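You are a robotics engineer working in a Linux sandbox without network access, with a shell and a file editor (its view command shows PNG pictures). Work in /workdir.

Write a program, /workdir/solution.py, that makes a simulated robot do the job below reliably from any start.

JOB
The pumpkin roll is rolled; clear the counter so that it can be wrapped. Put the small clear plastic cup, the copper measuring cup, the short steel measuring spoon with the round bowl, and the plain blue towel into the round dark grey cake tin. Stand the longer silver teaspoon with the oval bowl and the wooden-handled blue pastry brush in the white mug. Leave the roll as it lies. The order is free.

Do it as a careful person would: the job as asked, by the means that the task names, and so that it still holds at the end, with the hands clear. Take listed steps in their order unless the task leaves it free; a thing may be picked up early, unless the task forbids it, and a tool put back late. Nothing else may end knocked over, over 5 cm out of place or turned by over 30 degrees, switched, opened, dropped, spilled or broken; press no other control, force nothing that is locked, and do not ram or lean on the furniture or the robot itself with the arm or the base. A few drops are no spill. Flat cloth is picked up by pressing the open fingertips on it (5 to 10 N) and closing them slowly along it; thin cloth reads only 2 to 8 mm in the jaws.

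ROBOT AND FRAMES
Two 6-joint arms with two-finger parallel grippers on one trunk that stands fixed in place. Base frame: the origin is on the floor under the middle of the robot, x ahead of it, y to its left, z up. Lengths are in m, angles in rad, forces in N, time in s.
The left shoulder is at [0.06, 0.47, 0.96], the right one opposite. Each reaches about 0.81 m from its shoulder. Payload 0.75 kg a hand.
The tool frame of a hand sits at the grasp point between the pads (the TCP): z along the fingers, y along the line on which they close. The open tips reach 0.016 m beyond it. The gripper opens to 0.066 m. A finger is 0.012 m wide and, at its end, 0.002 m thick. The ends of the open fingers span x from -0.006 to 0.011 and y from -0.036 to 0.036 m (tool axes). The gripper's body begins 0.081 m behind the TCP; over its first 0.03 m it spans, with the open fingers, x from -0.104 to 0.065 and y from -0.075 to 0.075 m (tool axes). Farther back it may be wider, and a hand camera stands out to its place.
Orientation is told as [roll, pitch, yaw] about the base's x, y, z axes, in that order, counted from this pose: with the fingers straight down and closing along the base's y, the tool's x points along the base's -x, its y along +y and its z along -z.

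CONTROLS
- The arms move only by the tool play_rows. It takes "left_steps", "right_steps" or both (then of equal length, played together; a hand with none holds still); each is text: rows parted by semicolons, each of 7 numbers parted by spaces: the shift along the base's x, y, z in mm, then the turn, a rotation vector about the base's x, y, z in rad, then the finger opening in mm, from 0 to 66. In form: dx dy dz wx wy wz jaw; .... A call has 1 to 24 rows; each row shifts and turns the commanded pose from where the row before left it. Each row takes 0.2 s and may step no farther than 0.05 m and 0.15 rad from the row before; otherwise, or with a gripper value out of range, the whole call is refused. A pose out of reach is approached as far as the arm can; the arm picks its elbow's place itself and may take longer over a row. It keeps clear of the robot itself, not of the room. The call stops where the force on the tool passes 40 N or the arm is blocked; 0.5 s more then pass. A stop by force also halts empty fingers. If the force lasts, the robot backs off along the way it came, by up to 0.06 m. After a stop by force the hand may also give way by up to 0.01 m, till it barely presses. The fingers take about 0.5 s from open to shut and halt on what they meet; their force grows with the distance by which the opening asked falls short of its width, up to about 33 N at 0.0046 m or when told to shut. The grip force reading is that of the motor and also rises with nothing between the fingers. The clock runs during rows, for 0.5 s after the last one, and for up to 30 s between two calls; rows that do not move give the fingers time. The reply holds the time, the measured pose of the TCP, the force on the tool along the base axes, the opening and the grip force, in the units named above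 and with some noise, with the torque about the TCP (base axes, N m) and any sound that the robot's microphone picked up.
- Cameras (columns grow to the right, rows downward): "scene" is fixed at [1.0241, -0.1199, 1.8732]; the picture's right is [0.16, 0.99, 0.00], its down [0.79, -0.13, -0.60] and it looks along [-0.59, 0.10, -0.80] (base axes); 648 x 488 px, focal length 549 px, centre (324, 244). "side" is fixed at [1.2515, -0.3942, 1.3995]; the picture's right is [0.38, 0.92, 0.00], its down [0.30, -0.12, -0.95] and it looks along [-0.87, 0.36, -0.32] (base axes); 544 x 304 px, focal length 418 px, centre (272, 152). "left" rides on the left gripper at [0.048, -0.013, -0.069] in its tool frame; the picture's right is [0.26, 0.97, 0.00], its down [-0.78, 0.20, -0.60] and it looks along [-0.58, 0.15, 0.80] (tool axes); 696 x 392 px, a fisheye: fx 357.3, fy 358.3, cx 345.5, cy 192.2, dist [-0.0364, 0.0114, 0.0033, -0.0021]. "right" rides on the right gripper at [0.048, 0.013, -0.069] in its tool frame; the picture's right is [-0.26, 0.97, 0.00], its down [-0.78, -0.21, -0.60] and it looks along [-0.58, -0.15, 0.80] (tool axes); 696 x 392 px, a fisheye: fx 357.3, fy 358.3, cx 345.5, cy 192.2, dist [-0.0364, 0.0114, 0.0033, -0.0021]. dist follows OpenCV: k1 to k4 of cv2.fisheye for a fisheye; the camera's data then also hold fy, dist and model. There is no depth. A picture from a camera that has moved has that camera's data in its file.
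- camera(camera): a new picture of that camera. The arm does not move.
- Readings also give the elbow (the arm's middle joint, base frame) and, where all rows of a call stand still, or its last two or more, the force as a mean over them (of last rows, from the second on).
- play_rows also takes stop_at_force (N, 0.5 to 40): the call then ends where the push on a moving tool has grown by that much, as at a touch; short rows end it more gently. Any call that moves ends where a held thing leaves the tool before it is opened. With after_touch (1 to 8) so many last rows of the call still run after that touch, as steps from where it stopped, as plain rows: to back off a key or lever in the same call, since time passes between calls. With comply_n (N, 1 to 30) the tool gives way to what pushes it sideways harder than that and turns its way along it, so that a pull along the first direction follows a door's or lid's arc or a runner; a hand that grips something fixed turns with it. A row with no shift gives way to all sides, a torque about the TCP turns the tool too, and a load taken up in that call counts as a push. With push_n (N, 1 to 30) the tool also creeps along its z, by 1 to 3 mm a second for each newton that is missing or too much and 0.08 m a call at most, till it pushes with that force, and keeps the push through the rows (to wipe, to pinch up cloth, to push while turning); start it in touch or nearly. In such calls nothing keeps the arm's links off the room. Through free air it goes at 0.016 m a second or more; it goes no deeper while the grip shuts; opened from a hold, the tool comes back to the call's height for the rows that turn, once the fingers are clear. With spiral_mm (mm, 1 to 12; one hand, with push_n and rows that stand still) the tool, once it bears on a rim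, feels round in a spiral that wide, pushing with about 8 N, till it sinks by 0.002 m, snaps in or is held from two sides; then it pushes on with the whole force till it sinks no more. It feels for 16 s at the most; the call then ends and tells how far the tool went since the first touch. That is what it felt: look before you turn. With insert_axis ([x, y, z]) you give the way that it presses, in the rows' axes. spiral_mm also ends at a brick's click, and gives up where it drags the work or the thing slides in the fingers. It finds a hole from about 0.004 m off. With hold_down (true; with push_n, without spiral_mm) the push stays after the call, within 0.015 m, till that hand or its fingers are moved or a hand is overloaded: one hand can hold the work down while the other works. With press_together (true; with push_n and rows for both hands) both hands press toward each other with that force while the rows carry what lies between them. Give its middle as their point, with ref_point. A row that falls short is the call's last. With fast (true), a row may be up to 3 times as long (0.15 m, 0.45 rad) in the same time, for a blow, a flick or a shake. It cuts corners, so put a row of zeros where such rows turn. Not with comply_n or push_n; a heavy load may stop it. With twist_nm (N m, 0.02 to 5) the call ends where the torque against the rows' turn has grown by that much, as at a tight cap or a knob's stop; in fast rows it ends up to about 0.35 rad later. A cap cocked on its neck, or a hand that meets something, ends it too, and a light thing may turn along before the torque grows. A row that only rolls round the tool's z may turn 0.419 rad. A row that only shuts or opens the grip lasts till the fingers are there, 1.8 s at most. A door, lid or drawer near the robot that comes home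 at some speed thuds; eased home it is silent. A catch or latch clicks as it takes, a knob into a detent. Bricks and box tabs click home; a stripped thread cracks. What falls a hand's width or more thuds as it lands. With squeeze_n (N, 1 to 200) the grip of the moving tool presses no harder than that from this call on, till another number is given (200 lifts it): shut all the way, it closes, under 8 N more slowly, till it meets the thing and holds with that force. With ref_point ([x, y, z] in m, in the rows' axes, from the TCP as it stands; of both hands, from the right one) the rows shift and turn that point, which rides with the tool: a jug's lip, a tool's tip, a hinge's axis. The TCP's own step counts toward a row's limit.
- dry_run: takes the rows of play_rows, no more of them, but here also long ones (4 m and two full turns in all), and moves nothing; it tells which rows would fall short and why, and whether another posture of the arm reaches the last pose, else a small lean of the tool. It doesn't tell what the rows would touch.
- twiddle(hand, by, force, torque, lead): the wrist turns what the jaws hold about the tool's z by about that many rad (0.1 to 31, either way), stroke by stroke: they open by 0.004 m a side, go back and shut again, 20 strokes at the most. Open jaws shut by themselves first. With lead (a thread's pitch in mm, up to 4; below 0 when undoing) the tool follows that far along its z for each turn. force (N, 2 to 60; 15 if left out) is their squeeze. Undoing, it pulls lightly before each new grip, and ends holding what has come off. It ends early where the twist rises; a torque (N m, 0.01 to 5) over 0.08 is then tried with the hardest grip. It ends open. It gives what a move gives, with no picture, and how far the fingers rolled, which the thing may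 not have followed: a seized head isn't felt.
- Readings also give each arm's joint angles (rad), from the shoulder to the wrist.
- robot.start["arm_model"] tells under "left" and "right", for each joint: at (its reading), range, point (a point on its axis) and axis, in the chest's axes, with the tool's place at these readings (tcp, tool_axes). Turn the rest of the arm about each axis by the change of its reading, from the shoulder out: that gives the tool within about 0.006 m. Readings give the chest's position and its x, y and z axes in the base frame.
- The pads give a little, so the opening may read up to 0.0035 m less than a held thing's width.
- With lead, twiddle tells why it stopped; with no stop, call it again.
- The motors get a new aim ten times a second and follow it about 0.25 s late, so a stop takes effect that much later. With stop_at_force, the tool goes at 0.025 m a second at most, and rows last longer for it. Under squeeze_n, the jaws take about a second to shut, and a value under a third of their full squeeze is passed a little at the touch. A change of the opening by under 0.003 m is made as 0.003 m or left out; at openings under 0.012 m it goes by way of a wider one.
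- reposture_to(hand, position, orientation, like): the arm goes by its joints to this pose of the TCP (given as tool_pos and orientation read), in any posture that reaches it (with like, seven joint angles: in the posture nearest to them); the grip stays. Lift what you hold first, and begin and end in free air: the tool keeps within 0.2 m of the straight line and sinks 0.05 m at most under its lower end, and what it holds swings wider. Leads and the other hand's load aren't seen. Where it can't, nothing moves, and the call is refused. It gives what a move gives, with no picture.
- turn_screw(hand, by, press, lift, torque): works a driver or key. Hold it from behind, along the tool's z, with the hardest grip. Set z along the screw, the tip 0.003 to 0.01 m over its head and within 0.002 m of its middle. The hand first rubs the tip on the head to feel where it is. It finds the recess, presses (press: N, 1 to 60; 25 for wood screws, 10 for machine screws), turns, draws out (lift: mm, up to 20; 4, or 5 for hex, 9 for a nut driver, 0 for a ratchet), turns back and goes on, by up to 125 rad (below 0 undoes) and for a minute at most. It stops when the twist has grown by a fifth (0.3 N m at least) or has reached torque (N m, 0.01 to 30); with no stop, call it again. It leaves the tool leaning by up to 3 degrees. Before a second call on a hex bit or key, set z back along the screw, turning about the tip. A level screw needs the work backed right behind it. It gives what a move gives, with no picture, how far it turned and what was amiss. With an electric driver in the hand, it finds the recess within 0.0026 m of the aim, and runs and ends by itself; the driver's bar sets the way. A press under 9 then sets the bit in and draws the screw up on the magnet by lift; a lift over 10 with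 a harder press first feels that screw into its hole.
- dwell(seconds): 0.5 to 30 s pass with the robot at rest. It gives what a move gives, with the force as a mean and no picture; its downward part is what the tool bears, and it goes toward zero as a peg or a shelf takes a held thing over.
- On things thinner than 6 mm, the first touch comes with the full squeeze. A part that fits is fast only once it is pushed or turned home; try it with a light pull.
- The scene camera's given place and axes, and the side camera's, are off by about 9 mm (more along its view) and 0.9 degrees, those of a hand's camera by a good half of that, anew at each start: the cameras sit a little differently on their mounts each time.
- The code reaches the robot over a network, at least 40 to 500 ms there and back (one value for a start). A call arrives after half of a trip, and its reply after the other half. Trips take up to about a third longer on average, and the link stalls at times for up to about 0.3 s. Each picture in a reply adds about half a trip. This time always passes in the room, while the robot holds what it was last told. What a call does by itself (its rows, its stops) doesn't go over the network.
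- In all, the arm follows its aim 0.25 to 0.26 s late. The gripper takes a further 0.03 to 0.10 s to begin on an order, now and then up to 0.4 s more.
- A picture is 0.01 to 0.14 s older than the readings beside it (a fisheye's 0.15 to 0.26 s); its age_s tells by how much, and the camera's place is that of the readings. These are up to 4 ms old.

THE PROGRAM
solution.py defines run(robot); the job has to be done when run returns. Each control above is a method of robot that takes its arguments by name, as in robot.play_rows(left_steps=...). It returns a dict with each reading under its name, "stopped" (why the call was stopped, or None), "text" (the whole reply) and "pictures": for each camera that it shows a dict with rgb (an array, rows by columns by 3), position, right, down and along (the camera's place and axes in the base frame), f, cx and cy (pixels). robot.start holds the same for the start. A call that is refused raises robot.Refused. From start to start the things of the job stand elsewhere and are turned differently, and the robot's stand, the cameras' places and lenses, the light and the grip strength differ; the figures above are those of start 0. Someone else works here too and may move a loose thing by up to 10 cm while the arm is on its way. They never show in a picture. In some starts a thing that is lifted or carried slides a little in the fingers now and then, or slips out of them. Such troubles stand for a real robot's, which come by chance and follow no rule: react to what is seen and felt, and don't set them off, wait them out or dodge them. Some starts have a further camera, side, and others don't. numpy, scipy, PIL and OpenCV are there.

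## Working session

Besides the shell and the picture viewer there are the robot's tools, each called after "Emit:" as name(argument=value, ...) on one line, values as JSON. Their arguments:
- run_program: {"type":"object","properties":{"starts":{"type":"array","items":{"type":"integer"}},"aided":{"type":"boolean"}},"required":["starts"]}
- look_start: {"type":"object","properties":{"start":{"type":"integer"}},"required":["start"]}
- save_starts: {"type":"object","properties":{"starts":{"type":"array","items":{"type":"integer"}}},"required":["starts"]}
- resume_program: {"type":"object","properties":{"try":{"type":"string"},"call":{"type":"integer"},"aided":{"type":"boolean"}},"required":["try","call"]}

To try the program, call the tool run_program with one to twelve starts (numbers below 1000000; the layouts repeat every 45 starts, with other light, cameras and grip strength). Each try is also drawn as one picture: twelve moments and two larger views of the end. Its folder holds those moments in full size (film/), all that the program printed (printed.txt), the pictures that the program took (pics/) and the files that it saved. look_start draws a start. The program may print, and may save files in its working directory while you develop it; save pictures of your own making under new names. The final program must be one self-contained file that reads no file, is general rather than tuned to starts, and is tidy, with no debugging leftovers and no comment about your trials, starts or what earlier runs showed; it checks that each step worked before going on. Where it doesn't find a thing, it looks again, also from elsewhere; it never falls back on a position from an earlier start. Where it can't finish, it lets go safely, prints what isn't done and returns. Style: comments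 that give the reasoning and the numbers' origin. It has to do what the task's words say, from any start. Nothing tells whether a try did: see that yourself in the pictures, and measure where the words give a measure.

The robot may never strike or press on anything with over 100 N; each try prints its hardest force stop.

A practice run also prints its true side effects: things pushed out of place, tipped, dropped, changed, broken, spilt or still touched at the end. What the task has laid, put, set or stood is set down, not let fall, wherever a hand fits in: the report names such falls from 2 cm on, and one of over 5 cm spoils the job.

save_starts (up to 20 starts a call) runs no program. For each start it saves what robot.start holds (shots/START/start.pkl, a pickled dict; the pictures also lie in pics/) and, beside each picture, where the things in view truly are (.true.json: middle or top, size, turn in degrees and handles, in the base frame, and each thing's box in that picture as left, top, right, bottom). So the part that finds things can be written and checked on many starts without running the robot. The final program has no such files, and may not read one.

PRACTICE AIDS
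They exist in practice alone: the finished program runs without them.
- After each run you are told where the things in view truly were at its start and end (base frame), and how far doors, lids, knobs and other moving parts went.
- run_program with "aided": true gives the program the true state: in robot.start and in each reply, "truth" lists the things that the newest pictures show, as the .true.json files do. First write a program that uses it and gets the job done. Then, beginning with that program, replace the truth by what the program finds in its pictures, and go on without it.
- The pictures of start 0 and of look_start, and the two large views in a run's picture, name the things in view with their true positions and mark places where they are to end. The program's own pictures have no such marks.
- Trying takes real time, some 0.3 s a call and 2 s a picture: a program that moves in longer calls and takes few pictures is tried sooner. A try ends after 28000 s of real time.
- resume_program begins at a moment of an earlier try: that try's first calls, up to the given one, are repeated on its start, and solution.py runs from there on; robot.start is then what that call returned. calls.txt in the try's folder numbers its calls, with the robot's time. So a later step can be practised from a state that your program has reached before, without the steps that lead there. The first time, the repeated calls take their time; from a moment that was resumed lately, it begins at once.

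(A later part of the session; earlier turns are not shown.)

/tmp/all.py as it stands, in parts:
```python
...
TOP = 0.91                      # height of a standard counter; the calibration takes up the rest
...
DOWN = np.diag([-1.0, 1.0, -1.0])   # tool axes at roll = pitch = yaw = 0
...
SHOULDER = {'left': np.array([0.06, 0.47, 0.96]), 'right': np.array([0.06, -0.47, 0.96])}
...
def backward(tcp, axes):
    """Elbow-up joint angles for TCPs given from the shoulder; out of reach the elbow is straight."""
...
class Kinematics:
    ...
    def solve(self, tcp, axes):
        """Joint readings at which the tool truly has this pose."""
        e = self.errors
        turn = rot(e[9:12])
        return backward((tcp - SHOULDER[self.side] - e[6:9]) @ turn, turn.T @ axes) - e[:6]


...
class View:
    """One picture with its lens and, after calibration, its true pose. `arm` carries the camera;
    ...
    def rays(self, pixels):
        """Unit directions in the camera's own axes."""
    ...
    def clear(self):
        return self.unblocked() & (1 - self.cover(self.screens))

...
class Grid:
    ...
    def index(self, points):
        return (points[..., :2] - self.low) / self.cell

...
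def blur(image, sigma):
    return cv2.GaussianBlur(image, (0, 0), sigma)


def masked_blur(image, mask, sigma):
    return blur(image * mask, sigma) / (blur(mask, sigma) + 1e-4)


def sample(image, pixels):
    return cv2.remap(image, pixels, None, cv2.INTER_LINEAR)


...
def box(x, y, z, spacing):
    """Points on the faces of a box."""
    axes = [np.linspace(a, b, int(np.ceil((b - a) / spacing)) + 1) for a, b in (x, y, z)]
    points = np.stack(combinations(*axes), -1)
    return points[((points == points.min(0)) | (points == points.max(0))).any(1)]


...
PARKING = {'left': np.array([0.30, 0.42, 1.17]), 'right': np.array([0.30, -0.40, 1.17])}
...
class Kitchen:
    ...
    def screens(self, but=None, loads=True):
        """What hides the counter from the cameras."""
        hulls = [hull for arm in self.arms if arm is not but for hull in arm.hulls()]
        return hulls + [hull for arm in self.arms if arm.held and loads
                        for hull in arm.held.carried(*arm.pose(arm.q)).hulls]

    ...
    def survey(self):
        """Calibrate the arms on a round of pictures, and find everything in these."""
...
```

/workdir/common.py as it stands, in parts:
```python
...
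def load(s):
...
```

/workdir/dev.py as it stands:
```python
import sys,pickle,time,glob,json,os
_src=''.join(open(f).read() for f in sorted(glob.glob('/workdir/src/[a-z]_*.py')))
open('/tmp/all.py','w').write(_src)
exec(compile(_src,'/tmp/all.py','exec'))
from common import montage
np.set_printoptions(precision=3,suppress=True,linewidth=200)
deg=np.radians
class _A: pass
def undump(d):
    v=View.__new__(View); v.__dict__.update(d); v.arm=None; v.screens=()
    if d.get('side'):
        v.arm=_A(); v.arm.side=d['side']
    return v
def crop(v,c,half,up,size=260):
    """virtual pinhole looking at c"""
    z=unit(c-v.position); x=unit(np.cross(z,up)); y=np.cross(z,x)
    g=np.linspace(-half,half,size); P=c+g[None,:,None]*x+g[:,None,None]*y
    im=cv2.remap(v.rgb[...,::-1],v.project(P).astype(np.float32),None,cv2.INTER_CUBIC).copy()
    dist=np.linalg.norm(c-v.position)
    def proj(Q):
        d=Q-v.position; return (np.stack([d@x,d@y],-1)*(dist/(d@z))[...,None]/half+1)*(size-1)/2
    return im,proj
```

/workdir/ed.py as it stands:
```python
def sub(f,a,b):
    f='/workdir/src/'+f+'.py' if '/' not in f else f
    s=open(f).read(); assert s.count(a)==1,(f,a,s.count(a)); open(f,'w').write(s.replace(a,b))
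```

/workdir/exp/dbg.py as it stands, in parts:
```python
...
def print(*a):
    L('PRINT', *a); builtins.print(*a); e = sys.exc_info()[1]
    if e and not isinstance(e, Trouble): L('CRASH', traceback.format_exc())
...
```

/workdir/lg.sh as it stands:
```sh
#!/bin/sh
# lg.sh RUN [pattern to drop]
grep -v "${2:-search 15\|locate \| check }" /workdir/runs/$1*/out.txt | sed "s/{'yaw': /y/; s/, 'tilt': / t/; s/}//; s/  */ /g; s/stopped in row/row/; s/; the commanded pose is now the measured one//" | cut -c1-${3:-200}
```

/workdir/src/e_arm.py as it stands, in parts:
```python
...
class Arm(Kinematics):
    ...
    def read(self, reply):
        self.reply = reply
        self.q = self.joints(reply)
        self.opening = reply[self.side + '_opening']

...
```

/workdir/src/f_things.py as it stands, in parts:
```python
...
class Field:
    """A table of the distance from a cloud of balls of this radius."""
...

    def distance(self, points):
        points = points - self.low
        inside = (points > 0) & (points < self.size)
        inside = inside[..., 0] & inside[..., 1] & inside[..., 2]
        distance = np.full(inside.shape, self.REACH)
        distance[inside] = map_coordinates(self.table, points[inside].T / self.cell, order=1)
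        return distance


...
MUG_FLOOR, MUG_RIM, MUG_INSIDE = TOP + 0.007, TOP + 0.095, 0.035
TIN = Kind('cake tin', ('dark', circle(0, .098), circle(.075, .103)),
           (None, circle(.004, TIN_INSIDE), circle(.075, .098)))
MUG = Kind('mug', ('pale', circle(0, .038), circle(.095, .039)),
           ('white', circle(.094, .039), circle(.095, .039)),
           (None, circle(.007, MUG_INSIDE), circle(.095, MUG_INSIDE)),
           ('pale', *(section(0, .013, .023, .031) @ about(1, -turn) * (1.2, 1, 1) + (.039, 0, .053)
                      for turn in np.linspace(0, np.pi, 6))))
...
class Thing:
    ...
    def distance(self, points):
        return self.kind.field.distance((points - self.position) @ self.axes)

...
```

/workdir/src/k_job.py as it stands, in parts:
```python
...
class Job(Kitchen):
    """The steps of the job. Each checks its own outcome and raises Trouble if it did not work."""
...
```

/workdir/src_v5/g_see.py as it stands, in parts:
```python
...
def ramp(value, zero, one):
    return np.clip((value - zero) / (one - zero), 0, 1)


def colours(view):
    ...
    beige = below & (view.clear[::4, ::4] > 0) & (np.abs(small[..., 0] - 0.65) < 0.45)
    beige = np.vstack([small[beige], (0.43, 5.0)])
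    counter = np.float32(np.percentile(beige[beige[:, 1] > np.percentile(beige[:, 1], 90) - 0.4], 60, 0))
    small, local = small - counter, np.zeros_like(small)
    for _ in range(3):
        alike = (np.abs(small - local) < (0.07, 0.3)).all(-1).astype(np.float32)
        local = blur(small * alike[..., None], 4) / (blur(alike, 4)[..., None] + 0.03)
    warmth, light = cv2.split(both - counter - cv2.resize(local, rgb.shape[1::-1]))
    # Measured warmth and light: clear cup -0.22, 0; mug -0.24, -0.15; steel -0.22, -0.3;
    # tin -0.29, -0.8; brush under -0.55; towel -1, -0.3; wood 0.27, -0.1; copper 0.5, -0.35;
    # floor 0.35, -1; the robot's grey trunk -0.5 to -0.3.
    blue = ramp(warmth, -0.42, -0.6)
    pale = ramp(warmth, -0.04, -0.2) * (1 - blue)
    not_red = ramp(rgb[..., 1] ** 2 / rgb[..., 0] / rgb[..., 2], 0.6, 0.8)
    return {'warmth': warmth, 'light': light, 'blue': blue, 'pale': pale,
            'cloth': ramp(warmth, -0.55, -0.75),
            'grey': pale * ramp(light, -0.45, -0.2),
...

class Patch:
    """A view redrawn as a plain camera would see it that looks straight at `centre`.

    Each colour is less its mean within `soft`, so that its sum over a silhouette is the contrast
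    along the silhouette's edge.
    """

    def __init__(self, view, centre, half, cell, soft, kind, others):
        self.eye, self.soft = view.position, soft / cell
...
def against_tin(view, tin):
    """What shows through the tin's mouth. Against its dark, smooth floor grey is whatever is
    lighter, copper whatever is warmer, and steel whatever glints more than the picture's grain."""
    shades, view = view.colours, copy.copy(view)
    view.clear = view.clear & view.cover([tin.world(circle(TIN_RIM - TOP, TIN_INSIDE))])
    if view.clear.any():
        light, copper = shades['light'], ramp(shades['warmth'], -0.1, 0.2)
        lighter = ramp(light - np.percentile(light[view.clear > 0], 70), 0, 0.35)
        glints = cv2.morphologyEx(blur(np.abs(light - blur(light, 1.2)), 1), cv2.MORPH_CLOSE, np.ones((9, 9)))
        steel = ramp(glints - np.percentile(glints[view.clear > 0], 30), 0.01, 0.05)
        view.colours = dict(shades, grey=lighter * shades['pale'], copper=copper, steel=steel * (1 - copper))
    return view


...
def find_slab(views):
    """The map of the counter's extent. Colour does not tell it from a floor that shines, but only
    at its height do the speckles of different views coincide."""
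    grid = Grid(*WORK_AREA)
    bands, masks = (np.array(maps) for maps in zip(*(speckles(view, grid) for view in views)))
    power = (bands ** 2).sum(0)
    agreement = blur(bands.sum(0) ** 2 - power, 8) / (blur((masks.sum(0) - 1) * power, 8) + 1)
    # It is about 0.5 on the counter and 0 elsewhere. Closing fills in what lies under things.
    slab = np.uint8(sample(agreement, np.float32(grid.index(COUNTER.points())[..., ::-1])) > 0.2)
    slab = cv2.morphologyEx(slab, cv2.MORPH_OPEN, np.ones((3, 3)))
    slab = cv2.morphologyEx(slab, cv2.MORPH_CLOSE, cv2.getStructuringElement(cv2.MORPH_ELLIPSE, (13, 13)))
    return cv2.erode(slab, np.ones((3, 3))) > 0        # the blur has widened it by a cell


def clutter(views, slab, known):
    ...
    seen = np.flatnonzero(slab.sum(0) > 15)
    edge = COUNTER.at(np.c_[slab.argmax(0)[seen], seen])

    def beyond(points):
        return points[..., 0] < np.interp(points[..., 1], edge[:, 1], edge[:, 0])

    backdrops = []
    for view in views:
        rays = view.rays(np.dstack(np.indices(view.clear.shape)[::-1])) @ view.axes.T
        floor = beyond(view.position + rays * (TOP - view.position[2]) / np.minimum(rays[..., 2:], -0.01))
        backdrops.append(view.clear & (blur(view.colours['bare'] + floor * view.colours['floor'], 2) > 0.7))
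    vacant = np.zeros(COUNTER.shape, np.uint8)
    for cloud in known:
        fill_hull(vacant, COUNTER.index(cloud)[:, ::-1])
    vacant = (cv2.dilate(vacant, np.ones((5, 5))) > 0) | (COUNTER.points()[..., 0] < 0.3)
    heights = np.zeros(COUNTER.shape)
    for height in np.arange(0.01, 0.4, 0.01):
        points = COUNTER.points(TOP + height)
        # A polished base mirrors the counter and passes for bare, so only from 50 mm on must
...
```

```bash
cd /workdir; ls runs/033_start31 runs/033_start31/pics | head -60; cat runs/033_start31/printed.txt; tail -5 runs/033_start31/calls.txt | cut -c1-200; cat runs/033_start31/out.txt | cut -c1-200 | tail
```

```text
runs/033_start31:
calls.txt
film
film.png
out.txt
pics
printed.txt
solution.py

runs/033_start31/pics:
000_left.json
000_left.png
000_right.json
000_right.png
000_scene.json
000_scene.png
000_side.json
000_side.png
007_left.json
007_left.png
011_left.json
011_left.png
015_left.json
015_left.png
018_left.json
018_left.png
024_left.json
024_left.png
027_left.json
027_left.png
031_left.json
031_left.png
036_right.json
036_right.png
040_right.json
040_right.png
043_right.json
043_right.png
047_right.json
047_right.png
053_right.json
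053_right.png
056_right.json
056_right.png
060_right.json
060_right.png
062_scene.json
062_scene.png
46 81.6 s play_rows
47 83.0 s dwell
48 83.0 s camera
49 85.2 s play_rows
50 85.3 s camera
[ 50   85s]   search 15 mug [ 523.  -134.5  957.5] yaw 9 rest 0 sc 0.47 seen 2.79 ['0.12', '0.10'] TRUE@50 [ 535. -141.  957.] {'yaw': 9.0, 'tilt': 0} 2s
[ 50   85s]   search 15 pastry brush [309.5 -32.5 915.5] yaw 0 rest 0 sc 0.47 seen 2.38 ['0.13', '0.10'] TRUE@50 [380. -40. 916.] {'yaw': 180.0, 'tilt': 0} 3s
[ 50   85s]   search 15 copper cup [569.  30. 925.] yaw 77 rest 0 sc 0.59 seen 2.62 ['0.16', '0.14'] TRUE@50 [568.  29. 925.] {'yaw': 78.0, 'tilt': 180} 3s
[ 50   85s]   search 15 teaspoon [305.   34.5 914.5] yaw 1 rest 0 sc 0.46 seen 2.39 ['0.38', '0.29'] TRUE@50 [350.  30. 917.] {'yaw': -180.0, 'tilt': 0} 2s
[ 50   85s]   search 15 clear cup [545.5  78.5 929.7] yaw 266 rest 5 sc 0.59 seen 2.13 ['0.26', '0.25'] TRUE@50 [545.  67. 936.] {'yaw': 132.0, 'tilt': 79} 3s
[ 50   85s]   search 15 measuring spoon [452.   68.5 917. ] yaw 89 rest 0 sc 0.60 seen 2.96 ['0.28', '0.24'] TRUE@50 [450.  84. 917.] {'yaw': 90.0, 'tilt': 0} 1s
[ 50   85s]   search 15 measuring spoon [452.   68.5 917. ] yaw 89 rest 0 sc 0.60 seen 2.96 ['0.24', '0.24'] TRUE@50 [450.  84. 917.] {'yaw': 90.0, 'tilt': 0} 1s
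[ 50   85s]   search 15 clear cup [545.5  78.5 929.7] yaw 266 rest 5 sc 0.59 seen 2.13 ['0.26', '0.25'] TRUE@50 [545.  67. 936.] {'yaw': 132.0, 'tilt': 79} 3s
[ 50   85s]   search 15 clear cup [545.5  78.5 929.7] yaw 266 rest 5 sc 0.59 seen 2.13 ['0.26', '0.25'] TRUE@50 [545.  67. 936.] {'yaw': 132.0, 'tilt': 79} 3s
[ 50   85s]   towel (array([463.3, 462.2, 910. ]), 279.84000000000003) [0.469, 0.46, 0.912]
```

```bash
cd /workdir && ./lg.sh 033_start39 'search 15\|locate ' 190 | head -30; sed -n 50,85p runs/033_start39/calls.txt | cut -c1-260
```

```text
[ 51 95s] calibrate True 15 6s
[ 51 95s] towel (array([470. , 459.3, 910. ]), 311.28000000000003) [0.469, 0.46, 0.912]
[ 51 95s] check 1 cake :0.33/0.34/2 mug:0.40/0.44/0 pastr:0.36/0.38/3 coppe:0.46/0.39/0 teasp:0.21/0.35/6 measu:0.38/0.37/2 clear:0.29/0.39/2
[ 51 95s] === stow clear cup
[ 58 136s] search 3 clear cup [542.5 68.5 929.7] yaw 263 rest 5 sc 0.55 seen 1.84 [] TRUE@58 [545. 67. 936.] y132.0 t79 0s
[ 58 136s] check 3 cake :0.43/0.50/1 mug:0.40/0.44/0 pastr:0.41/1.41/2 coppe:0.59/1.71/0 teasp:0.34/0.87/4 measu:0.48/0.74/0 clear:0.53/1.89/0
[ 58 136s] direct 5.2 ('left', 'tilt 22 roll -8 cost 3.5 open 66', 'x 0.000', 'drop', 'tilt 14 roll -5 cost 1.7 open 60') 1s
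[ 63 142s] check 2 cake :x mug:0.40/0.44/0 pastr:0.39/0.92/0 coppe:0.55/0.93/1 teasp:0.21/0.35/6 measu:0.35/0.33/2 clear:0.49/1.29/0
[ 65 147s] reach miss [-0.9 -1.5 2. ] turn [-0.3 0. -0.4] F [ 1.7 -1.6 4.9]
[ 66 150s] shut opening 45.6 grip 8.0
[ 69 154s] lifted opening 45.2
[ 69 154s] drop tilt 17 roll -6 cost 1.6 open 60 [486.1 207.2 942.6] lean 14 end 1
[ 70 158s] STOPPED row 7 (left hand): the held thing left the tool time: 158.3 left_tool_pos: [0.4798, 0.2118, 1.0982] left_orientation: [-0.204, 0.389, 1.997] left_force: [2.5, -2.8, 4.2] l
[ 70 158s] SOUND thud
[ 70 158s] PRINT the left arm stopped: row 7 (left hand): the held thing left the tool
[ 70 158s] let go at opening 0.0
[ 71 160s] === stow clear cup
[ 74 166s] search 1 clear cup [783.5 180. 929.7] yaw 206 rest 5 sc 0.23 seen 0.37 ['0.23', '0.22'] TRUE@74 [483. 268. 930.] y-77.0 t180 1s
[ 81 177s] search 3 [] TRUE@81 [483. 268. 930.] y-77.0 t180 0s
[ 81 177s] search 3 clear cup [483. 261. 930.5] yaw 103 rest 0 sc 0.66 seen 2.02 [] TRUE@81 [483. 268. 930.] y-77.0 t180 0s
[ 81 177s] check 3 cake :0.42/0.87/0 mug:0.40/0.44/0 pastr:0.33/0.78/4 coppe:0.50/0.90/1 teasp:0.28/0.60/4 measu:0.37/0.53/1 clear:0.00/0.00/8
[ 81 177s] === stow copper cup
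[ 88 189s] search 3 copper cup [565. 19.5 925. ] yaw 77 rest 0 sc 0.62 seen 2.12 [] TRUE@88 [568. 29. 925.] y78.0 t180 1s
[ 88 189s] check 3 cake :0.32/0.24/1 mug:0.40/0.44/0 pastr:0.48/1.60/3 coppe:0.62/2.12/0 teasp:0.02/0.02/8 measu:0.54/0.61/2
[ 88 189s] direct 4.4 ('left', 'tilt 40 roll -1 cost 1.9 open 66', 'x 0.000', 'drop', 'tilt 30 roll -1 cost 2.5 open 66') 1s
[ 94 201s] check 2 cake :x mug:0.40/0.44/0 pastr:0.36/0.38/3 coppe:0.57/1.10/1 teasp:0.21/0.35/6 measu:0.30/0.26/0
[ 96 206s] reach miss [2.5 0.7 3.8] turn [-0.1 -0.4 0.3] F [-12.6 11.8 6.5]
[ 97 208s] shut opening 54.7 grip 6.4
[100 213s] lifted opening 54.0
[100 213s] drop tilt 35 roll -1 cost 2.2 open 66 [431.5 200.5 937.5] lean 86 end 1
50 94.7 s play_rows
51 94.9 s camera
52 129.4 s play_rows
53 130.9 s dwell
54 131.0 s camera
55 134.2 s play_rows
56 135.7 s dwell
57 135.8 s camera
58 136.1 s camera
59 139.1 s play_rows
60 140.9 s play_rows
61 142.4 s dwell
62 142.6 s camera
63 142.8 s camera
64 145.1 s play_rows
65 146.8 s play_rows
66 149.5 s play_rows
67 151.1 s play_rows
68 152.6 s play_rows
69 154.4 s play_rows
70 158.3 s play_rows
71 160.0 s play_rows
72 160.9 s reposture_to
73 165.8 s play_rows
74 165.9 s camera
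75 169.8 s play_rows
76 171.2 s dwell
77 171.4 s camera
78 175.9 s play_rows
79 177.3 s dwell
80 177.5 s camera
81 177.7 s camera
82 182.4 s play_rows
83 183.8 s dwell
84 184.0 s camera
85 187.5 s play_rows
```

```bash
cd /workdir && cat runs/033_start31/pics/062_scene.json | head -c 600; echo; cat runs/033_start31/pics/060_right.json | head -c 800; echo; cat rp.py; cat src/c_cam.py
```

```text
{"position": [0.39, 0.7841, 1.6726], "right": [-0.9967, 0.0811, 0.0], "down": [0.0561, 0.6893, -0.7223], "along": [-0.0586, -0.72, -0.6915], "f": 454.3, "cx": 324.0, "cy": 244.0, "age_s": 0.121}
{"position": [0.3939, -0.3522, 1.182], "right": [-0.1354, 0.8301, 0.5409], "down": [0.8612, -0.1712, 0.4784], "along": [0.4897, 0.5307, -0.6918], "f": 357.3, "cx": 345.5, "cy": 192.2, "fy": 358.3, "dist": [-0.0364, 0.0114, 0.0033, -0.0021], "model": "fisheye", "age_s": 0.208}
# replay helpers: a Kitchen at a logged moment
from vw import *
class FakeArm(Arm):
    def __init__(s,side,e):
        Kinematics.__init__(s,side); s.errors=e; s.palm=np.vstack(palm_parts(side)); s.opening=OPEN; s.held=None; s.q=s.solve(PARKING[side],DOWN)
def kitchen(run,n):
    D=loadrun(run); S=[d for d in D if d['tag']=='survey'][0]; d=[d for d in D if d['n']<=n][-1]
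    K=Job.__new__(Job); K.arms=[FakeArm(s,e) for s,e in zip(SHOULDER,S['errors'])]
    K.surveyed=views(S); K.slab=S['slab']; T=[thing(t) for t in S['things'].values()]
    K.ours=[t.cloud for t in T]+[find_towel(K.surveyed,T)]; K.clutter=clutter(K.surveyed,K.slab,K.ours)
    K.things={KINDS[k]:thing(t) for k,t in d['things'].items()}; K.stowed={KINDS[k] for k in d['stowed'] if k in KINDS}; K.lost=set(); K.snags=[]
    return K,D,d
def gaps(arm,w,room,load):
    pose=arm.pose(w.q[None]); f=finger_points(np.array([w.opening]))[:,None]
    return 'slack %.3f fingers %.1f load %.1f loose %.1f body %s'%(slack(w.q).min(),1000*room.least(carried(f,*pose))[0],1000*Room(room.firm).least(carried(load,*pose))[0],1000*Room(room.loose).least(carried(load,*pose))[0],np.round(1000*room.body_gap(arm,w.q),1))

# ---------------------------------------------------------------- pictures

class View:
    """One picture with its lens and, after calibration, its true pose. `arm` carries the camera;
    `screens` are hulls of what stood in its way."""

    def __init__(self, picture, arm=None, screens=()):
        self.rgb, self.screens = picture['rgb'], screens
        self.focal = np.array([picture['f'], picture.get('fy', picture['f'])])
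        self.centre = np.array([picture['cx'], picture['cy']])
        self.dist = np.array(picture['dist']) if picture.get('model') == 'fisheye' else None
        u, _, vt = np.linalg.svd(np.array([picture['right'], picture['down'], picture['along']]).T)
        self.mount = np.array(picture['position'], float), u @ vt
        self.arm = arm
        if arm:
            self.q, self.opening = arm.q.copy(), arm.opening
            tcp, axes = arm.nominal(self.q)
            self.mount = (self.mount[0] - tcp) @ axes, axes.T @ self.mount[1]
        self.nudge = np.zeros(6)        # shift and turn of this one picture
        self.place()

    def pose_with(self, errors):
        position, axes = self.mount
        if self.arm:
            _, _, tcp, tool = self.arm.chain(self.q, errors)
            position, axes = tcp + tool @ (position + errors[12:15]), tool @ rot(errors[15:]) @ axes
        return position + self.nudge[:3], rot(self.nudge[3:]) @ axes

    def place(self):
        self.position, self.axes = self.pose_with(self.arm.errors if self.arm else None)

    def stretch(self, angle):
        """The fisheye's radius in the picture over the angle off its axis."""
        a, k = np.minimum(angle, 1.4) ** 2, self.dist
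        return 1 + a * (k[0] + a * (k[1] + a * (k[2] + a * k[3])))

    def project(self, points):
        p = (points - self.position) @ self.axes
        if self.dist is None:
            return p[..., :2] / np.maximum(p[..., 2:], 1e-3) * self.focal + self.centre
        radius = np.hypot(p[..., :1], p[..., 1:2]) + 1e-12
        angle = np.arctan2(radius, p[..., 2:])
        return p[..., :2] * (angle * self.stretch(angle) / radius) * self.focal + self.centre

    def rays(self, pixels):
        """Unit directions in the camera's own axes."""
        p = (pixels - self.centre) / self.focal
        if self.dist is None:
            return unit(np.concatenate([p, np.ones_like(p[..., :1])], -1))
        radius = np.linalg.norm(p, axis=-1, keepdims=True) + 1e-12
        angle = radius
        for _ in range(6):
            angle = radius / self.stretch(angle)
        return np.concatenate([p * np.sin(angle) / radius, np.cos(angle)], -1)

    def cover(self, parts):
        """The mask of the pixels that these convex clusters of points cover."""
        mask = np.zeros(self.rgb.shape[:2], np.uint8)
        for part in parts:
            if ((part - self.position) @ self.axes[:, 2]).min() > 0:
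                fill_hull(mask, self.project(part))
        return mask

    @cached_property
    def colours(self):
        return colours(self)

    @cached_property
    def clear(self):
        return self.unblocked() & (1 - self.cover(self.screens))

    def unblocked(self):
        """The mask of the pixels that show the room, not the hand's own fingers."""
        mask = np.zeros(self.rgb.shape[:2], np.uint8)
        if self.arm:
            tcp, axes = self.arm.pose(self.q)
            fingers = tcp + finger_points(self.opening, np.linspace(.016, -.072, 23)) @ axes.T
            mask = self.cover(finger[i:i + 2].reshape(-1, 3) for i in range(22)
                              for finger in fingers.reshape(2, 23, 6, 3))
            # The lens leaves the corners black.
            mask |= cv2.circle(np.ones_like(mask), tuple(self.centre.astype(int)), 365, 0, -1)
        return cv2.erode(1 - mask, np.ones((11, 11)), borderValue=0)


def fill_hull(image, pixels, value=1):
    corners = np.round(np.clip(pixels, -4000, 4000) * 16).astype(np.int32)
    cv2.fillConvexPoly(image, cv2.convexHull(corners), value, cv2.LINE_8, 4)


class Grid:
    """A map of part of the counter from above: rows run along x, columns along y."""

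    COARSE = 8      # pixel places are smooth, so they are worked out for every eighth cell only

    def __init__(self, low, high, cell=0.001):
        self.low, self.cell = np.array(low[:2], float), cell
        size = (np.array(high[:2]) - self.low) / cell / self.COARSE
        self.shape = tuple(int(n) * self.COARSE for n in np.ceil(size))

    def points(self, z=TOP, every=1):
        x, y = (self.low[i] + (np.arange(0, self.shape[i], every) + (every - 1) / 2) * self.cell
                for i in (0, 1))
        return np.stack(np.broadcast_arrays(x[:, None], y[None], z), -1)

    def at(self, index, z=TOP):
        xy = self.low + np.asarray(index) * self.cell
        return np.concatenate([xy, np.full(xy.shape[:-1] + (1,), z)], -1)

    def index(self, points):
        return (points[..., :2] - self.low) / self.cell

    def enlarge(self, coarse):
        return cv2.resize(coarse.astype(np.float32), self.shape[::-1])

    def pixels(self, view, z=TOP):
        return self.enlarge(view.project(self.points(z, self.COARSE)))

    def footprint(self, view, z=TOP):
        """The length on the counter that one pixel of the view covers."""
        square = ((self.points(z, self.COARSE) - view.position) ** 2).sum(-1)
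        return self.enlarge(square / max(view.position[2] - z, 0.01) / view.focal[0])


def blur(image, sigma):
    return cv2.GaussianBlur(image, (0, 0), sigma)


def masked_blur(image, mask, sigma):
    return blur(image * mask, sigma) / (blur(mask, sigma) + 1e-4)


def sample(image, pixels):
    return cv2.remap(image, pixels, None, cv2.INTER_LINEAR)


# ---------------------------------------------------------------- calibration

# The counter is speckled and flat. Matching its speckles between pictures ties all cameras
# together, and the hands' pictures then tell the errors of the arms to within a millimetre.

WORK_AREA = (0.2, -0.48), (0.9, 0.8)      # what the two arms reach of the counter, with a margin


def speckles(view, grid):
    """The counter's speckles as this view shows them from above, and where it shows them."""
    rgb = view.rgb.astype(np.float32)
    red, green, blue = cv2.split(blur(rgb, 2))
    light = (red + green + blue) / 3
    beige = (light > 0.5 * np.percentile(light, 90)) & (red >= 0.99 * blue) & (blue > 0.45 * red)
    beige = cv2.erode(beige.astype(np.float32), np.ones((5, 5)), borderValue=0)
    pixels = grid.pixels(view)
    mask = ((sample(beige, pixels) > 0.5) & (grid.footprint(view) < 0.0045)).astype(np.float32)
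    per_cell = grid.cell * view.focal[0] / (view.position[2] - TOP)
    grey = sample(blur(np.log(rgb.mean(-1) + 10), max(0.3, 0.3 * per_cell)), pixels)
    # Speckles are 2 to 6 mm across; clipping keeps the edges of things from outweighing them.
    band = (masked_blur(grey, mask, 1.1) - masked_blur(grey, mask, 3)) * mask
    return np.clip(band / (masked_blur(np.abs(band), mask, 6) + 1e-3), -2.5, 2.5), mask


def match_speckles(first, second, reach, half=16, spacing=20, most=40):
    """Pairs of map cells that show the same patch of counter and agree with one another."""
    (a, mask_a), (b, mask_b) = first, second
    size, rim = (2 * half + 1,) * 2, half + reach + 1
    shared = cv2.blur(mask_a, size) * cv2.blur(mask_b, size)
    spots = np.argwhere(shared[rim:-rim:spacing, rim:-rim:spacing] > 0.7) * spacing + rim
    pairs = []
    for i, j in np.random.default_rng(0).permutation(spots)[:most]:
        score = cv2.matchTemplate(b[i - rim + 1:i + rim, j - rim + 1:j + rim],
                                  a[i - half:i + half + 1, j - half:j + half + 1],
                                  cv2.TM_CCORR_NORMED)
        _, best, _, (v, u) = cv2.minMaxLoc(score)
        if best < 0.4 or min(u, v) == 0 or max(u, v) == 2 * reach:
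            continue
        # A parabola through the peak's neighbours gives the fraction of a cell.
        before, after = score[[u - 1, u], [v, v - 1]], score[[u + 1, u], [v, v + 1]]
        peak = (u, v) + (before - after) / (2 * (before + after - 2 * best) - 1e-9)
        score[max(u - 3, 0):u + 4, max(v - 3, 0):v + 4] = 0
        if score.max() < 0.85 * best:
            pairs.append([(i, j), peak + (i - reach, j - reach)])
    if len(pairs) < 8:
        return None
    here, there = np.array(pairs, np.float32).transpose(1, 0, 2).copy()
    model, agree = cv2.estimateAffine2D(here, there, ransacReprojThreshold=2.5 + reach / 20)
    if model is None or agree.sum() < 8:
        return None
    return here[agree.ravel() > 0], there[agree.ravel() > 0]


def link_terms(a, b, rays_a, rays_b):
    """By what angles b misses the counter points that a sees, the derivative of that by the
    shifts and turns of a and of b, and the points' distances from b."""
    def crossed(v):
        return inverse(np.cross(np.eye(3), v[:, None]))
    slope = rays_a @ a.axes.T
    slope = slope / slope[:, 2:]
    reach = slope * (TOP - a.position[2])
    onto_counter = np.eye(3) - slope[:, :, None] * UP
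    offset = a.position + reach - b.position
    distance, toward = np.linalg.norm(offset, axis=1), unit(offset)
    across = (np.eye(3) - toward[:, :, None] * toward[:, None]) / distance[:, None, None]
    seen = rays_b @ b.axes.T
    moved = across @ onto_counter
    derivative = np.concatenate([moved, moved @ crossed(reach), -across, -crossed(seen)], -1)
    return toward - seen, derivative, distance


def adjust(arms, views, links):
    """Gauss-Newton fit of the arms' errors and the pictures' nudges; gives the median miss."""
    # The scene camera is off by about 9 mm and 0.9 degrees; a hand's picture only by rounding.
    spread = np.concatenate([Kinematics.SPREAD] * len(arms) + [
        np.repeat((.0004, .001) if view.arm else (.008, .012), 3) for view in views])
    ends = np.cumsum([18] * len(arms) + [6] * len(views))
    for step in range(8):
        state = np.concatenate([arm.errors for arm in arms] + [view.nudge for view in views])
        effect = {}
        for view, end in zip(views, ends[len(arms):]):
            effect[view] = np.zeros((6, len(state)))
            effect[view][:, end - 6:end] = np.eye(6)
            for k in range(18 if view.arm else 0):
                position, axes = view.pose_with(view.arm.errors + 1e-6 * np.eye(18)[k])
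                effect[view][:, 18 * arms.index(view.arm) + k] = 1e6 * np.r_[
                    position - view.position, rotvec(axes @ view.axes.T)]
        normal, gradient, misses = np.diag(spread ** -2.0), state / spread ** 2, []
        for a, b, rays_a, rays_b in links:
            residual, derivative, distance = link_terms(a, b, rays_a, rays_b)
            miss = np.linalg.norm(residual, axis=1) * distance
            misses.append(miss)
            # A match is good to 0.5 mm; once the fit is near, wrong ones lose their weight.
            weight = (distance / 0.0005) ** 2 / (1 + (miss / (0.02 if step < 3 else 0.0007)) ** 2)
            weighted = (derivative * weight[:, None, None]).reshape(-1, 12).T
            both = np.vstack([effect[a], effect[b]])
            normal += both.T @ (weighted @ derivative.reshape(-1, 12)) @ both
            gradient += both.T @ (weighted @ residual.ravel())
        parts = np.split(state - np.linalg.solve(normal, gradient), ends[:-1])
        for arm, part in zip(arms, parts):
            arm.errors = part
        for view, part in zip(views, parts[len(arms):]):
            view.nudge = part
            view.place()
    return np.median(np.concatenate(misses))


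def calibrate(arms, views):
    """Fit the arms and the scene camera (the first view); tells whether the fit can be trusted."""
    grid = Grid(*WORK_AREA)
    # Uncalibrated pictures are up to 40 mm apart on the counter, fitted ones under 5 mm.
    for reach, partners in (40, 3), (40, 3), (5, 5):
        maps = [speckles(view, grid) for view in views]
        links, count = [], dict.fromkeys(views, 0)
        for i, a in enumerate(views[1:], 1):
            overlap = [(maps[i][1][::8, ::8] * mask[::8, ::8]).sum() * (j != i)
                       for j, (_, mask) in enumerate(maps)]
            for j in {0, *np.argsort(overlap)[-partners:]} - {i}:
                cells = match_speckles(maps[i], maps[j], reach)
                if cells:
                    b = views[j]
                    links.append((a, b, *(unit(grid.at(c) - v.position) @ v.axes
                                          for v, c in zip((a, b), cells))))
                    count[a] += len(cells[0])
                    count[b] += len(cells[0])
        if not links:
            return False
        miss = adjust(arms, views, links)
    tied = [view.arm for view in views if count[view] >= 30]
    return miss < 0.001 and None in tied and all(tied.count(arm) >= 4 for arm in arms)
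```

View /workdir/runs/033_start31/pics/062_scene.png

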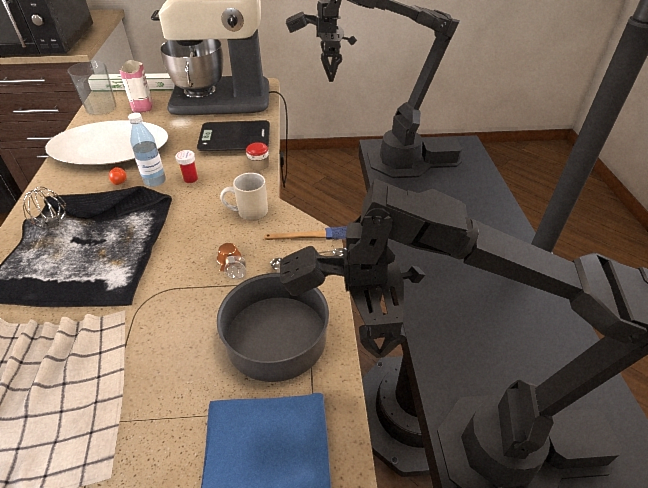

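```bash
cd /workdir && ls shots | tr '\n' ' '; free -m; cat vw.py; cat > t_replay.py <<'EOF'
# replay a run's survey from its pictures alone
import sys, json, glob, pickle, resource, time, faulthandler
faulthandler.enable(); faulthandler.dump_traceback_later(200, exit=True)
from PIL import Image
exec(''.join(open(f).read() for f in sorted(glob.glob('src/[a-z]_*.py'))))
run_, st = sys.argv[1], sys.argv[1].split('start')[1]
class R: pass
r=R(); r.start=pickle.load(open('shots/%s/start.pkl'%st,'rb'))
J=Job(r)
def pic(f):
    p=json.load(open(f[:-4]+'.json')); p['rgb']=np.array(Image.open(f).convert('RGB')); return p
files=[f for f in sorted(glob.glob('runs/%s/pics/*.png'%run_)) if '/000_' not in f][:15]
views=[]
for f in files[:14]:
    arm=J.arms['right' in f]; p=pic(f); v=View(p)
    axes=v.axes@arm.lens.mount[1].T; tcp=v.position-axes@arm.lens.mount[0]
    arm.q=backward(tcp-SHOULDER[arm.side],axes)
    views.append(View(p,arm,J.screens(arm))); arm.q=arm.solve(PARKING[arm.side],DOWN)
J.tour=lambda *a: views
sc=pic(files[14])
class RR:
    def camera(s,camera): return {'pictures':{'scene':sc}}
J.robot=RR()
for name in 'calibrate','find_slab','clutter','find_towel':
    def w(f,name=name):
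        def g(*a,**k):
            t=time.time(); x=f(*a,**k); print(name,'%.1fs'%(time.time()-t),resource.getrusage(0).ru_maxrss//1000,'MB',flush=True); return x
        return g
    globals()[name]=w(globals()[name])
J.survey(); print('done',resource.getrusage(0).ru_maxrss//1000,'MB')
EOF
python t_replay.py 033_start31
```

```text
0 1 10 11 12 13 14 15 16 17 18 19 2 20 21 22 23 24 25 26 27 28 29 3 30 31 32 33 34 35 36 37 38 39 4 5 6 7 8 9                total        used        free      shared  buff/cache   available
Mem:            3984         365        3576          13         273        3619
Swap:              0           0           0
from dev import *
KINDS={k.name:k for k in (TIN,MUG,BRUSH,COPPER_CUP,TEASPOON,MEASURING_SPOON,CLEAR_CUP)}
def thing(d):
    t=Thing(KINDS[d['kind']],d['position'],d['axes']); t.__dict__.update({k:v for k,v in d.items() if k!='kind'}); return t
def rundir(r): return glob.glob('/workdir/runs/%s*'%r)[0]
def loadrun(r):
    D=pickle.load(open(rundir(r)+'/data.pkl','rb'))
    for d in D: d['dir']=rundir(r)
    return D
def views(d):
    out=[]
    for v in d['views']:
        v=dict(v)
        if 'rgb' not in v:
            v['rgb']=cv2.imread(sorted((f for f in glob.glob(d['dir']+'/pics/*.png') if '/000_' not in f),key=lambda f:int(f.split('/')[-1].split('_')[0]))[v['n']-1])[...,::-1].copy()
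            v['clear']=np.unpackbits(v['clear']).reshape(v['rgb'].shape[:2])
        out.append(undump(v))
    return out
def held(d):
    for a in d['arms'].values():
        if a['held']: return thing(a['held']).carried(*a['pose'])
def outline(im,proj,hulls,col=(0,255,0)):
    m=np.zeros(im.shape[:2],np.uint8)
    for h in hulls: fill_hull(m,proj(h))
    cv2.drawContours(im,cv2.findContours(m,cv2.RETR_LIST,cv2.CHAIN_APPROX_NONE)[0],-1,col,1)
def tile(v,c,half,things=(),size=300,label=''):
    im,proj=crop(v,c,half,-v.axes[:,1],size)
    for t,col in zip(things,[(0,255,0),(0,0,255),(255,0,0),(255,255,0)]*3):
        if t is not None: outline(im,proj,t.hulls,col)
    cv2.putText(im,label,(3,12),0,.4,(0,255,255),1); return im
def sheet(ims,cols=4,f='/tmp/m.png'):
    h=max(i.shape[0] for i in ims); w=max(i.shape[1] for i in ims)
    S=np.zeros((-(-len(ims)//cols)*h,cols*w,3),np.uint8)
    for k,i in enumerate(ims): S[k//cols*h:k//cols*h+i.shape[0],k%cols*w:k%cols*w+i.shape[1]]=i
    cv2.imwrite(f,S)
if __name__=='__main__':
    # vw.py RUN name half n1 n2 ...
    D=loadrun(sys.argv[1]); name=sys.argv[2]; half=float(sys.argv[3]); ims=[]
    for d in D:
        if str(d['n']) in sys.argv[4:]:
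            h=held(d); ts=[thing(t) for k,t in d['things'].items() if k.startswith(name)]
            t=ts[0] if ts else h
            for v in views(d): ims.append(tile(v,t.cloud.mean(0),half,[] if os.environ.get('NO') else [t],label='%s %d %s'%(d['tag'],d['n'],v.side)))
    sheet(ims)
calibrate 7.4s 431 MB
find_towel 0.1s 431 MB
find_slab 1.1s 655 MB
clutter 1.6s 655 MB
done 655 MB
```

```bash
cd /workdir && cp -r src src_v6 && grep -n "colours" src/*.py | grep -v "^src/g_see.py:8:" && cat > /tmp/p.py <<'EOF'
from ed import sub
sub('f_things', """        empty = np.ones((self.size / cell).astype(int) + 2, bool)
        empty[tuple(np.round((cloud - self.low) / cell).astype(int).T)] = False
        self.table = np.float32(distance_transform_edt(empty) * cell - radius)
""", """        empty = np.ones((self.size / cell).astype(int) + 2, np.uint8)
        empty[tuple(np.round((cloud - self.low) / cell).astype(int).T)] = 0
        # First within each layer and then across them: all at once takes six times the memory.
        within = np.array([cv2.distanceTransform(layer, cv2.DIST_L2, cv2.DIST_MASK_PRECISE) ** 2 for layer in empty])
        self.table, reach = np.minimum(within, np.float32((self.REACH + radius) / cell) ** 2), np.ptp(cloud[:, 0])
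        for step in range(1, int((self.REACH + radius) / cell) + 1):
            for here, there in (np.s_[step:], np.s_[:-step]), (np.s_[:-step], np.s_[step:]):
                np.minimum(self.table[here], within[there] + step ** 2, out=self.table[here])
        self.table = np.sqrt(self.table) * cell - radius
""".replace(", reach = np.minimum(within, np.float32((self.REACH + radius) / cell) ** 2), np.ptp(cloud[:, 0])", " = within.copy()"))
EOF
python /tmp/p.py; cat > /tmp/q.py <<'EOF'
import glob,time
exec(''.join(open(f).read() for f in sorted(glob.glob('/workdir/src/[a-f]_*.py'))))
for cloud,cell,r in (TIN.cloud,.002,0),(box((0.3, 0.9), (-0.6, 0.8), (TOP, MUG_RIM), 0.02), 0.02,0),(MUG.cloud*3,.01,.015):
    t=time.time(); F=Field(cloud,cell,r); t1=time.time()-t
    e=np.ones(F.table.shape,bool); e[tuple(np.round((cloud - F.low) / cell).astype(int).T)] = False
    t=time.time(); ref=distance_transform_edt(e)*cell-r; print(t1,time.time()-t,F.table.dtype,np.abs(np.minimum(F.table,.07)-np.minimum(ref,.07)).max(),F.table.max())
EOF
python /tmp/q.py
```

```text
src/c_cam.py:66:    def colours(self):
src/c_cam.py:67:        return colours(self)
src/f_things.py:70:        self.colours = {colour: [hull for same, hulls in self.parts if same == colour for hull in hulls]
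src/g_see.py:9:def colours(view):
src/g_see.py:68:        for colour in kind.colours:
src/g_see.py:69:            image = sample(view.colours[colour], pixels)
src/g_see.py:83:        for colour, hulls in thing.kind.colours.items():
src/g_see.py:148:    shades, view = view.colours, copy.copy(view)
src/g_see.py:155:        view.colours = dict(shades, grey=lighter * shades['pale'], copper=copper, steel=steel * (1 - copper))
src/g_see.py:160:    """The later of two views from one place, with its colours standing for what has changed.
src/g_see.py:167:    changed, warmth = ramp(np.abs(ratio).max(-1), 0.05, 0.25), after.colours['warmth']
src/g_see.py:168:    view.colours = {'steel': changed, 'wood': changed * ramp(warmth, -0.15, 0.05),
src/g_see.py:211:        total, weights = total + weight * sample(view.colours[colour], pixels), weights + weight
src/g_see.py:295:        backdrops.append(view.clear & (blur(view.colours['bare'] + floor * view.colours['floor'], 2) > 0.7))
0.1740264892578125 0.3408687114715576 float32 1.3991970290727629e-08 131.072
0.0023889541625976562 0.002021312713623047 float32 3.4053558167768117e-09 inf
0.0024182796478271484 0.0042877197265625 float32 1.15561467062264e-08 inf<string>:649: RuntimeWarning: overflow encountered in square
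```

```bash
cd /workdir && cat > /tmp/p.py <<'EOF'
from ed import sub
import re
s=open('src/f_things.py').read()
a=s.index("        # First within each layer"); b=s.index("    def distance(self, points):\n        points = points - self.low")
s=s[:a]+"""        # First within each layer and then across them: all at once takes six times the memory.
        most = int((self.REACH + radius) / cell) + 1
        within = np.minimum([cv2.distanceTransform(layer, cv2.DIST_L2, 0) for layer in empty], most) ** 2
        square = within.copy()
        for step in range(1, most):
            np.minimum(square[step:], within[:-step] + step ** 2, out=square[step:])
            np.minimum(square[:-step], within[step:] + step ** 2, out=square[:-step])
        self.table = np.sqrt(square) * cell - radius

"""+s[b:]
s=s.replace("cv2.DIST_L2, 0)","cv2.DIST_L2, cv2.DIST_MASK_PRECISE)").replace("""        within = np.minimum([cv2.distanceTransform(layer, cv2.DIST_L2, cv2.DIST_MASK_PRECISE) for layer in empty], most) ** 2
""","""        within = np.minimum(most, [cv2.distanceTransform(layer, cv2.DIST_L2, cv2.DIST_MASK_PRECISE)
                                   for layer in empty]) ** 2
""")
open('src/f_things.py','w').write(s)

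# colours on demand
sub('c_cam', """    @cached_property
    def colours(self):
        return colours(self)
""", """    @cached_property
    def shades(self):
        return shades(self)

    def colour(self, name):
        \"\"\"A picture of how well each pixel has this colour, from 0 to 1.\"\"\"
        return self.special[name] if name in self.special else COLOURS[name](*self.shades)
""")
sub('c_cam', """        self.nudge = np.zeros(6)        # shift and turn of this one picture
""", """        self.nudge = np.zeros(6)        # shift and turn of this one picture
        self.special = {}               # pictures of colours that are told in another way than usual
""")
sub('g_see', '''def colours(view):
    """For each colour a picture of how well each pixel has it, from 0 to 1.

    Warmth (log of red over blue) and light (log of brightness) are taken relative to the counter
    nearby, which cancels exposure, colour cast and glare.
    """''', '''def shades(view):
    """Pictures of warmth (log of red over blue), light (log of brightness) and redness. The first
    two are taken relative to the counter nearby, which cancels exposure, colour cast and glare."""''')
s=open('src/g_see.py').read()
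a=s.index("    # Measured warmth and light: clear cup"); b=s.index("class Patch:")
s=s[:a]+'''    return warmth, light, ramp(rgb[..., 1] ** 2 / rgb[..., 0] / rgb[..., 2], 0.8, 0.6)


def pale(warmth, least=-0.04, full=-0.2):
    return ramp(warmth, least, full) * ramp(warmth, -0.6, -0.42)


# Measured warmth and light: clear cup -0.22, 0; mug -0.24, -0.15; steel -0.22, -0.3;
# tin -0.29, -0.8; brush under -0.55; towel -1, -0.3; wood 0.27, -0.1; copper 0.5, -0.35;
# floor 0.35, -1; the robot's grey trunk -0.5 to -0.3.
COLOURS = {
    'blue': lambda warmth, light, red: ramp(warmth, -0.42, -0.6),
    'cloth': lambda warmth, light, red: ramp(warmth, -0.55, -0.75),
    'pale': lambda warmth, light, red: pale(warmth),
    'grey': lambda warmth, light, red: pale(warmth) * ramp(light, -0.45, -0.2),
    'white': lambda warmth, light, red: pale(warmth) * ramp(light, -0.9, -0.5),
    'steel': lambda warmth, light, red: pale(warmth) * ramp(blur(light, 2), -0.85, -0.55),
    'dark': lambda warmth, light, red: pale(warmth, 0, -0.12) * ramp(light, 0, -0.35),
    'wood': lambda warmth, light, red: ramp(warmth, 0.07, 0.22) * ramp(light, -0.6, -0.35),
    'copper': lambda warmth, light, red: ramp(warmth, 0.15, 0.42) * ramp(light, -1.1, -0.75) * (1 - red),
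    'floor': lambda warmth, light, red: ramp(light, -0.3, -0.6) * (1 - red),
    'bare': lambda warmth, light, red: ramp(np.abs(warmth), 0.16, 0.08) * ramp(blur(light, 2), -0.8, -0.5)}


'''+s[b:]
open('src/g_see.py','w').write(s)
sub('g_see',"sample(view.colours[colour], pixels)\n            self.contrast","sample(view.colour(colour), pixels)\n            self.contrast")
sub('g_see',"weight * sample(view.colours[colour], pixels)","weight * sample(view.colour(colour), pixels)")
sub('g_see',"    shades, view = view.colours, copy.copy(view)\n","    (warmth, light, _), view = view.shades, copy.copy(view)\n")
sub('g_see',"        light, copper = shades['light'], ramp(shades['warmth'], -0.1, 0.2)\n","        copper = ramp(warmth, -0.1, 0.2)\n")
sub('g_see',"view.colours = dict(shades, grey=lighter * shades['pale'], copper=copper, steel=steel * (1 - copper))","view.special = {'grey': lighter * pale(warmth), 'copper': copper, 'steel': steel * (1 - copper)}")
sub('g_see',"after.colours['warmth']","after.shades[0]")
sub('g_see',"    view.colours = {'steel': changed,","    view.special = {'steel': changed,")
sub('g_see',"view.colours['bare'] + floor * view.colours['floor']","view.colour('bare') + floor * view.colour('floor')")
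# clutter: coarse rays
sub('g_see',"""        rays = view.rays(np.dstack(np.indices(view.clear.shape)[::-1])) @ view.axes.T
        floor = beyond(view.position + rays * (TOP - view.position[2]) / np.minimum(rays[..., 2:], -0.01))
""","""        rays = view.rays(2 * np.dstack(np.indices(view.clear[::2, ::2].shape)[::-1])) @ view.axes.T
        floor = beyond(view.position + rays * (TOP - view.position[2]) / np.minimum(rays[..., 2:], -0.01))
        floor = cv2.resize(np.float32(floor), view.clear.shape[::-1])
""")
sub('g_see',"""    bands, masks = (np.array(maps) for maps in zip(*(speckles(view, grid) for view in views)))
    power = (bands ** 2).sum(0)
    agreement = blur(bands.sum(0) ** 2 - power, 8) / (blur((masks.sum(0) - 1) * power, 8) + 1)
""","""    total, power, count = sum(np.float32([band, band ** 2, mask])
                              for band, mask in (speckles(view, grid) for view in views))
    agreement = blur(total ** 2 - power, 8) / (blur((count - 1) * power, 8) + 1)
""")
sub('c_cam',"    return np.clip(band / (masked_blur(np.abs(band), mask, 6) + 1e-3), -2.5, 2.5), mask",
 "    return np.float16(np.clip(band / (masked_blur(np.abs(band), mask, 6) + 1e-3), -2.5, 2.5)), mask > 0")
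sub('c_cam',"    (a, mask_a), (b, mask_b) = first, second\n","    a, mask_a, b, mask_b = map(np.float32, first + second)\n")
sub('c_cam',"(maps[i][1][::8, ::8] * mask[::8, ::8]).sum()","(maps[i][1][::8, ::8] & mask[::8, ::8]).sum()")
EOF
python /tmp/p.py; python /tmp/q.py; python t_mem.py 033_start31
```

```text
0.17923831939697266 0.3438727855682373 float32 1.3991970290727629e-08 0.072000004
0.001956939697265625 0.0016837120056152344 float32 3.4053558167768117e-09 0.08
0.002258777618408203 0.004266977310180664 float32 1.15561467062264e-08 0.074999996
imports (82, 82, 38)
module (192, 204, 146)
calibrate 6.3s (212, 308, 156)
search 0.7s (269, 269, 211)
search 1.7s (269, 269, 211)
search 2.7s (269, 269, 211)
search 2.7s (269, 269, 211)
search 2.6s (269, 269, 211)
search 1.4s (269, 269, 211)
search 2.6s (269, 269, 211)
search 1.2s (269, 269, 211)
search 3.2s (269, 269, 211)
search 3.3s (269, 269, 211)
find_towel 0.1s (269, 269, 211)
find_slab 1.1s (255, 304, 197)
clutter 1.0s (292, 292, 234)
cake tin [454.5 256.5 947.5] 0.494 1.91
mug [ 523.  -134.5  957.5] 0.474 2.78
pastry brush [310.  -36.  915.5] 0.460 2.38
copper cup [569.  30. 925.] 0.589 2.57
teaspoon [305.   34.5 914.5] 0.453 2.45
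measuring spoon [452.   68.5 917. ] 0.605 2.96
clear cup [545.5  78.5 929.7] 0.588 2.09
slab 5531 clutter 232961 [-0.0037 -0.0054 -0.0019  0.0675  0.0318  0.0037]
direct clear cup 1.1s (307, 307, 249)
direct copper cup 1.1s (307, 307, 249)
relay 6.3s (303, 335, 245)
direct measuring spoon 1.2s (302, 358, 244)
direct teaspoon 2.6s (284, 358, 226)
direct pastry brush 2.1s (284, 340, 226)
relay 10.2s (284, 340, 226)
room 0.0s (284, 284, 226)
view 0.1s (284, 284, 226)
standing 6.1s (285, 285, 226)
held 0.3s (285, 285, 226)
```

```bash
cd /workdir && for d in runs/0{1,2,3}*_start*; do [ -f $d/out.txt ] && awk -v d=$(basename $d) '/=== /{c=$0; sub(/.*=== /,"",c)} /PRINT.*(left the tool|slipped|slides)/{ if (c!="towel") {s=$0; sub(/PRINT/,"",s); print d, "|", c, "|", substr(s,1,90)} }' $d/out.txt; done; echo; grep -l "SOUND thud" runs/*/out.txt | wc -l; ls -d runs/*_start* | wc -l
```

```text
013_start0 | stow clear cup | [ 83  173s]  the left arm stopped: stopped in row 4 (left hand): the held thing left the t
013_start0 | stow measuring spoon | [189  323s]  the left arm stopped: stopped in row 1 (left hand): the held thing left the t
014_start0 | stow copper cup | [ 97  195s]  the left arm stopped: stopped in row 4 (left hand): the held thing left the t
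014_start0 | stow copper cup | [120  235s]  the left arm stopped: stopped in row 5 (left hand): the held thing left the t
014_start0 | stow copper cup | [143  276s]  the left arm stopped: stopped in row 5 (left hand): the held thing left the t
017_start9 | stow teaspoon | [176  332s]  the left arm stopped: stopped in row 8 (left hand): the held thing left the t
018_start10 | stow teaspoon | [186  375s]  the teaspoon has slipped out
018_start10 | stow teaspoon | [206  414s]  the right arm stopped: stopped in row 7 (right hand): the held thing left the
018_start15 | stow measuring spoon | [319  745s]  the left arm stopped: stopped in row 7 (left hand): the held thing left the t
018_start19 | stow pastry brush | [348  724s]  the right arm stopped: stopped in row 7 (right hand): the held thing left the
020_start6 | stow copper cup | [ 95  195s]  the left arm stopped: stopped in row 5 (left hand): the held thing left the t
020_start6 | stow copper cup | [116  234s]  the left arm stopped: stopped in row 7 (left hand): the held thing left the t
020_start6 | stow copper cup | [137  274s]  the left arm stopped: stopped in row 5 (left hand): the held thing left the t
022_start4 | stow copper cup | [ 94  190s]  the left arm stopped: stopped in row 4 (left hand): the held thing left the t
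022_start8 | stow copper cup | [ 96  195s]  the left arm stopped: stopped in row 7 (left hand): the held thing left the t
022_start8 | stow copper cup | [132  262s]  the left arm stopped: stopped in row 5 (left hand): the held thing left the t
022_start8 | stow copper cup | [154  303s]  the left arm stopped: stopped in row 6 (left hand): the held thing left the t
027_start0 | stow copper cup | [104  213s]  the left arm stopped: stopped in row 6 (left hand): the held thing left the t
027_start24 | stow copper cup | [ 99  206s]  the left arm stopped: stopped in row 24 (left hand): the held thing left the 
030_start6 | stow clear cup | [ 68  156s]  the left arm stopped: stopped in row 9 (left hand): the held thing left the t
033_start39 | stow clear cup | [ 70  158s]  the left arm stopped: stopped in row 7 (left hand): the held thing left the t

5
85
```

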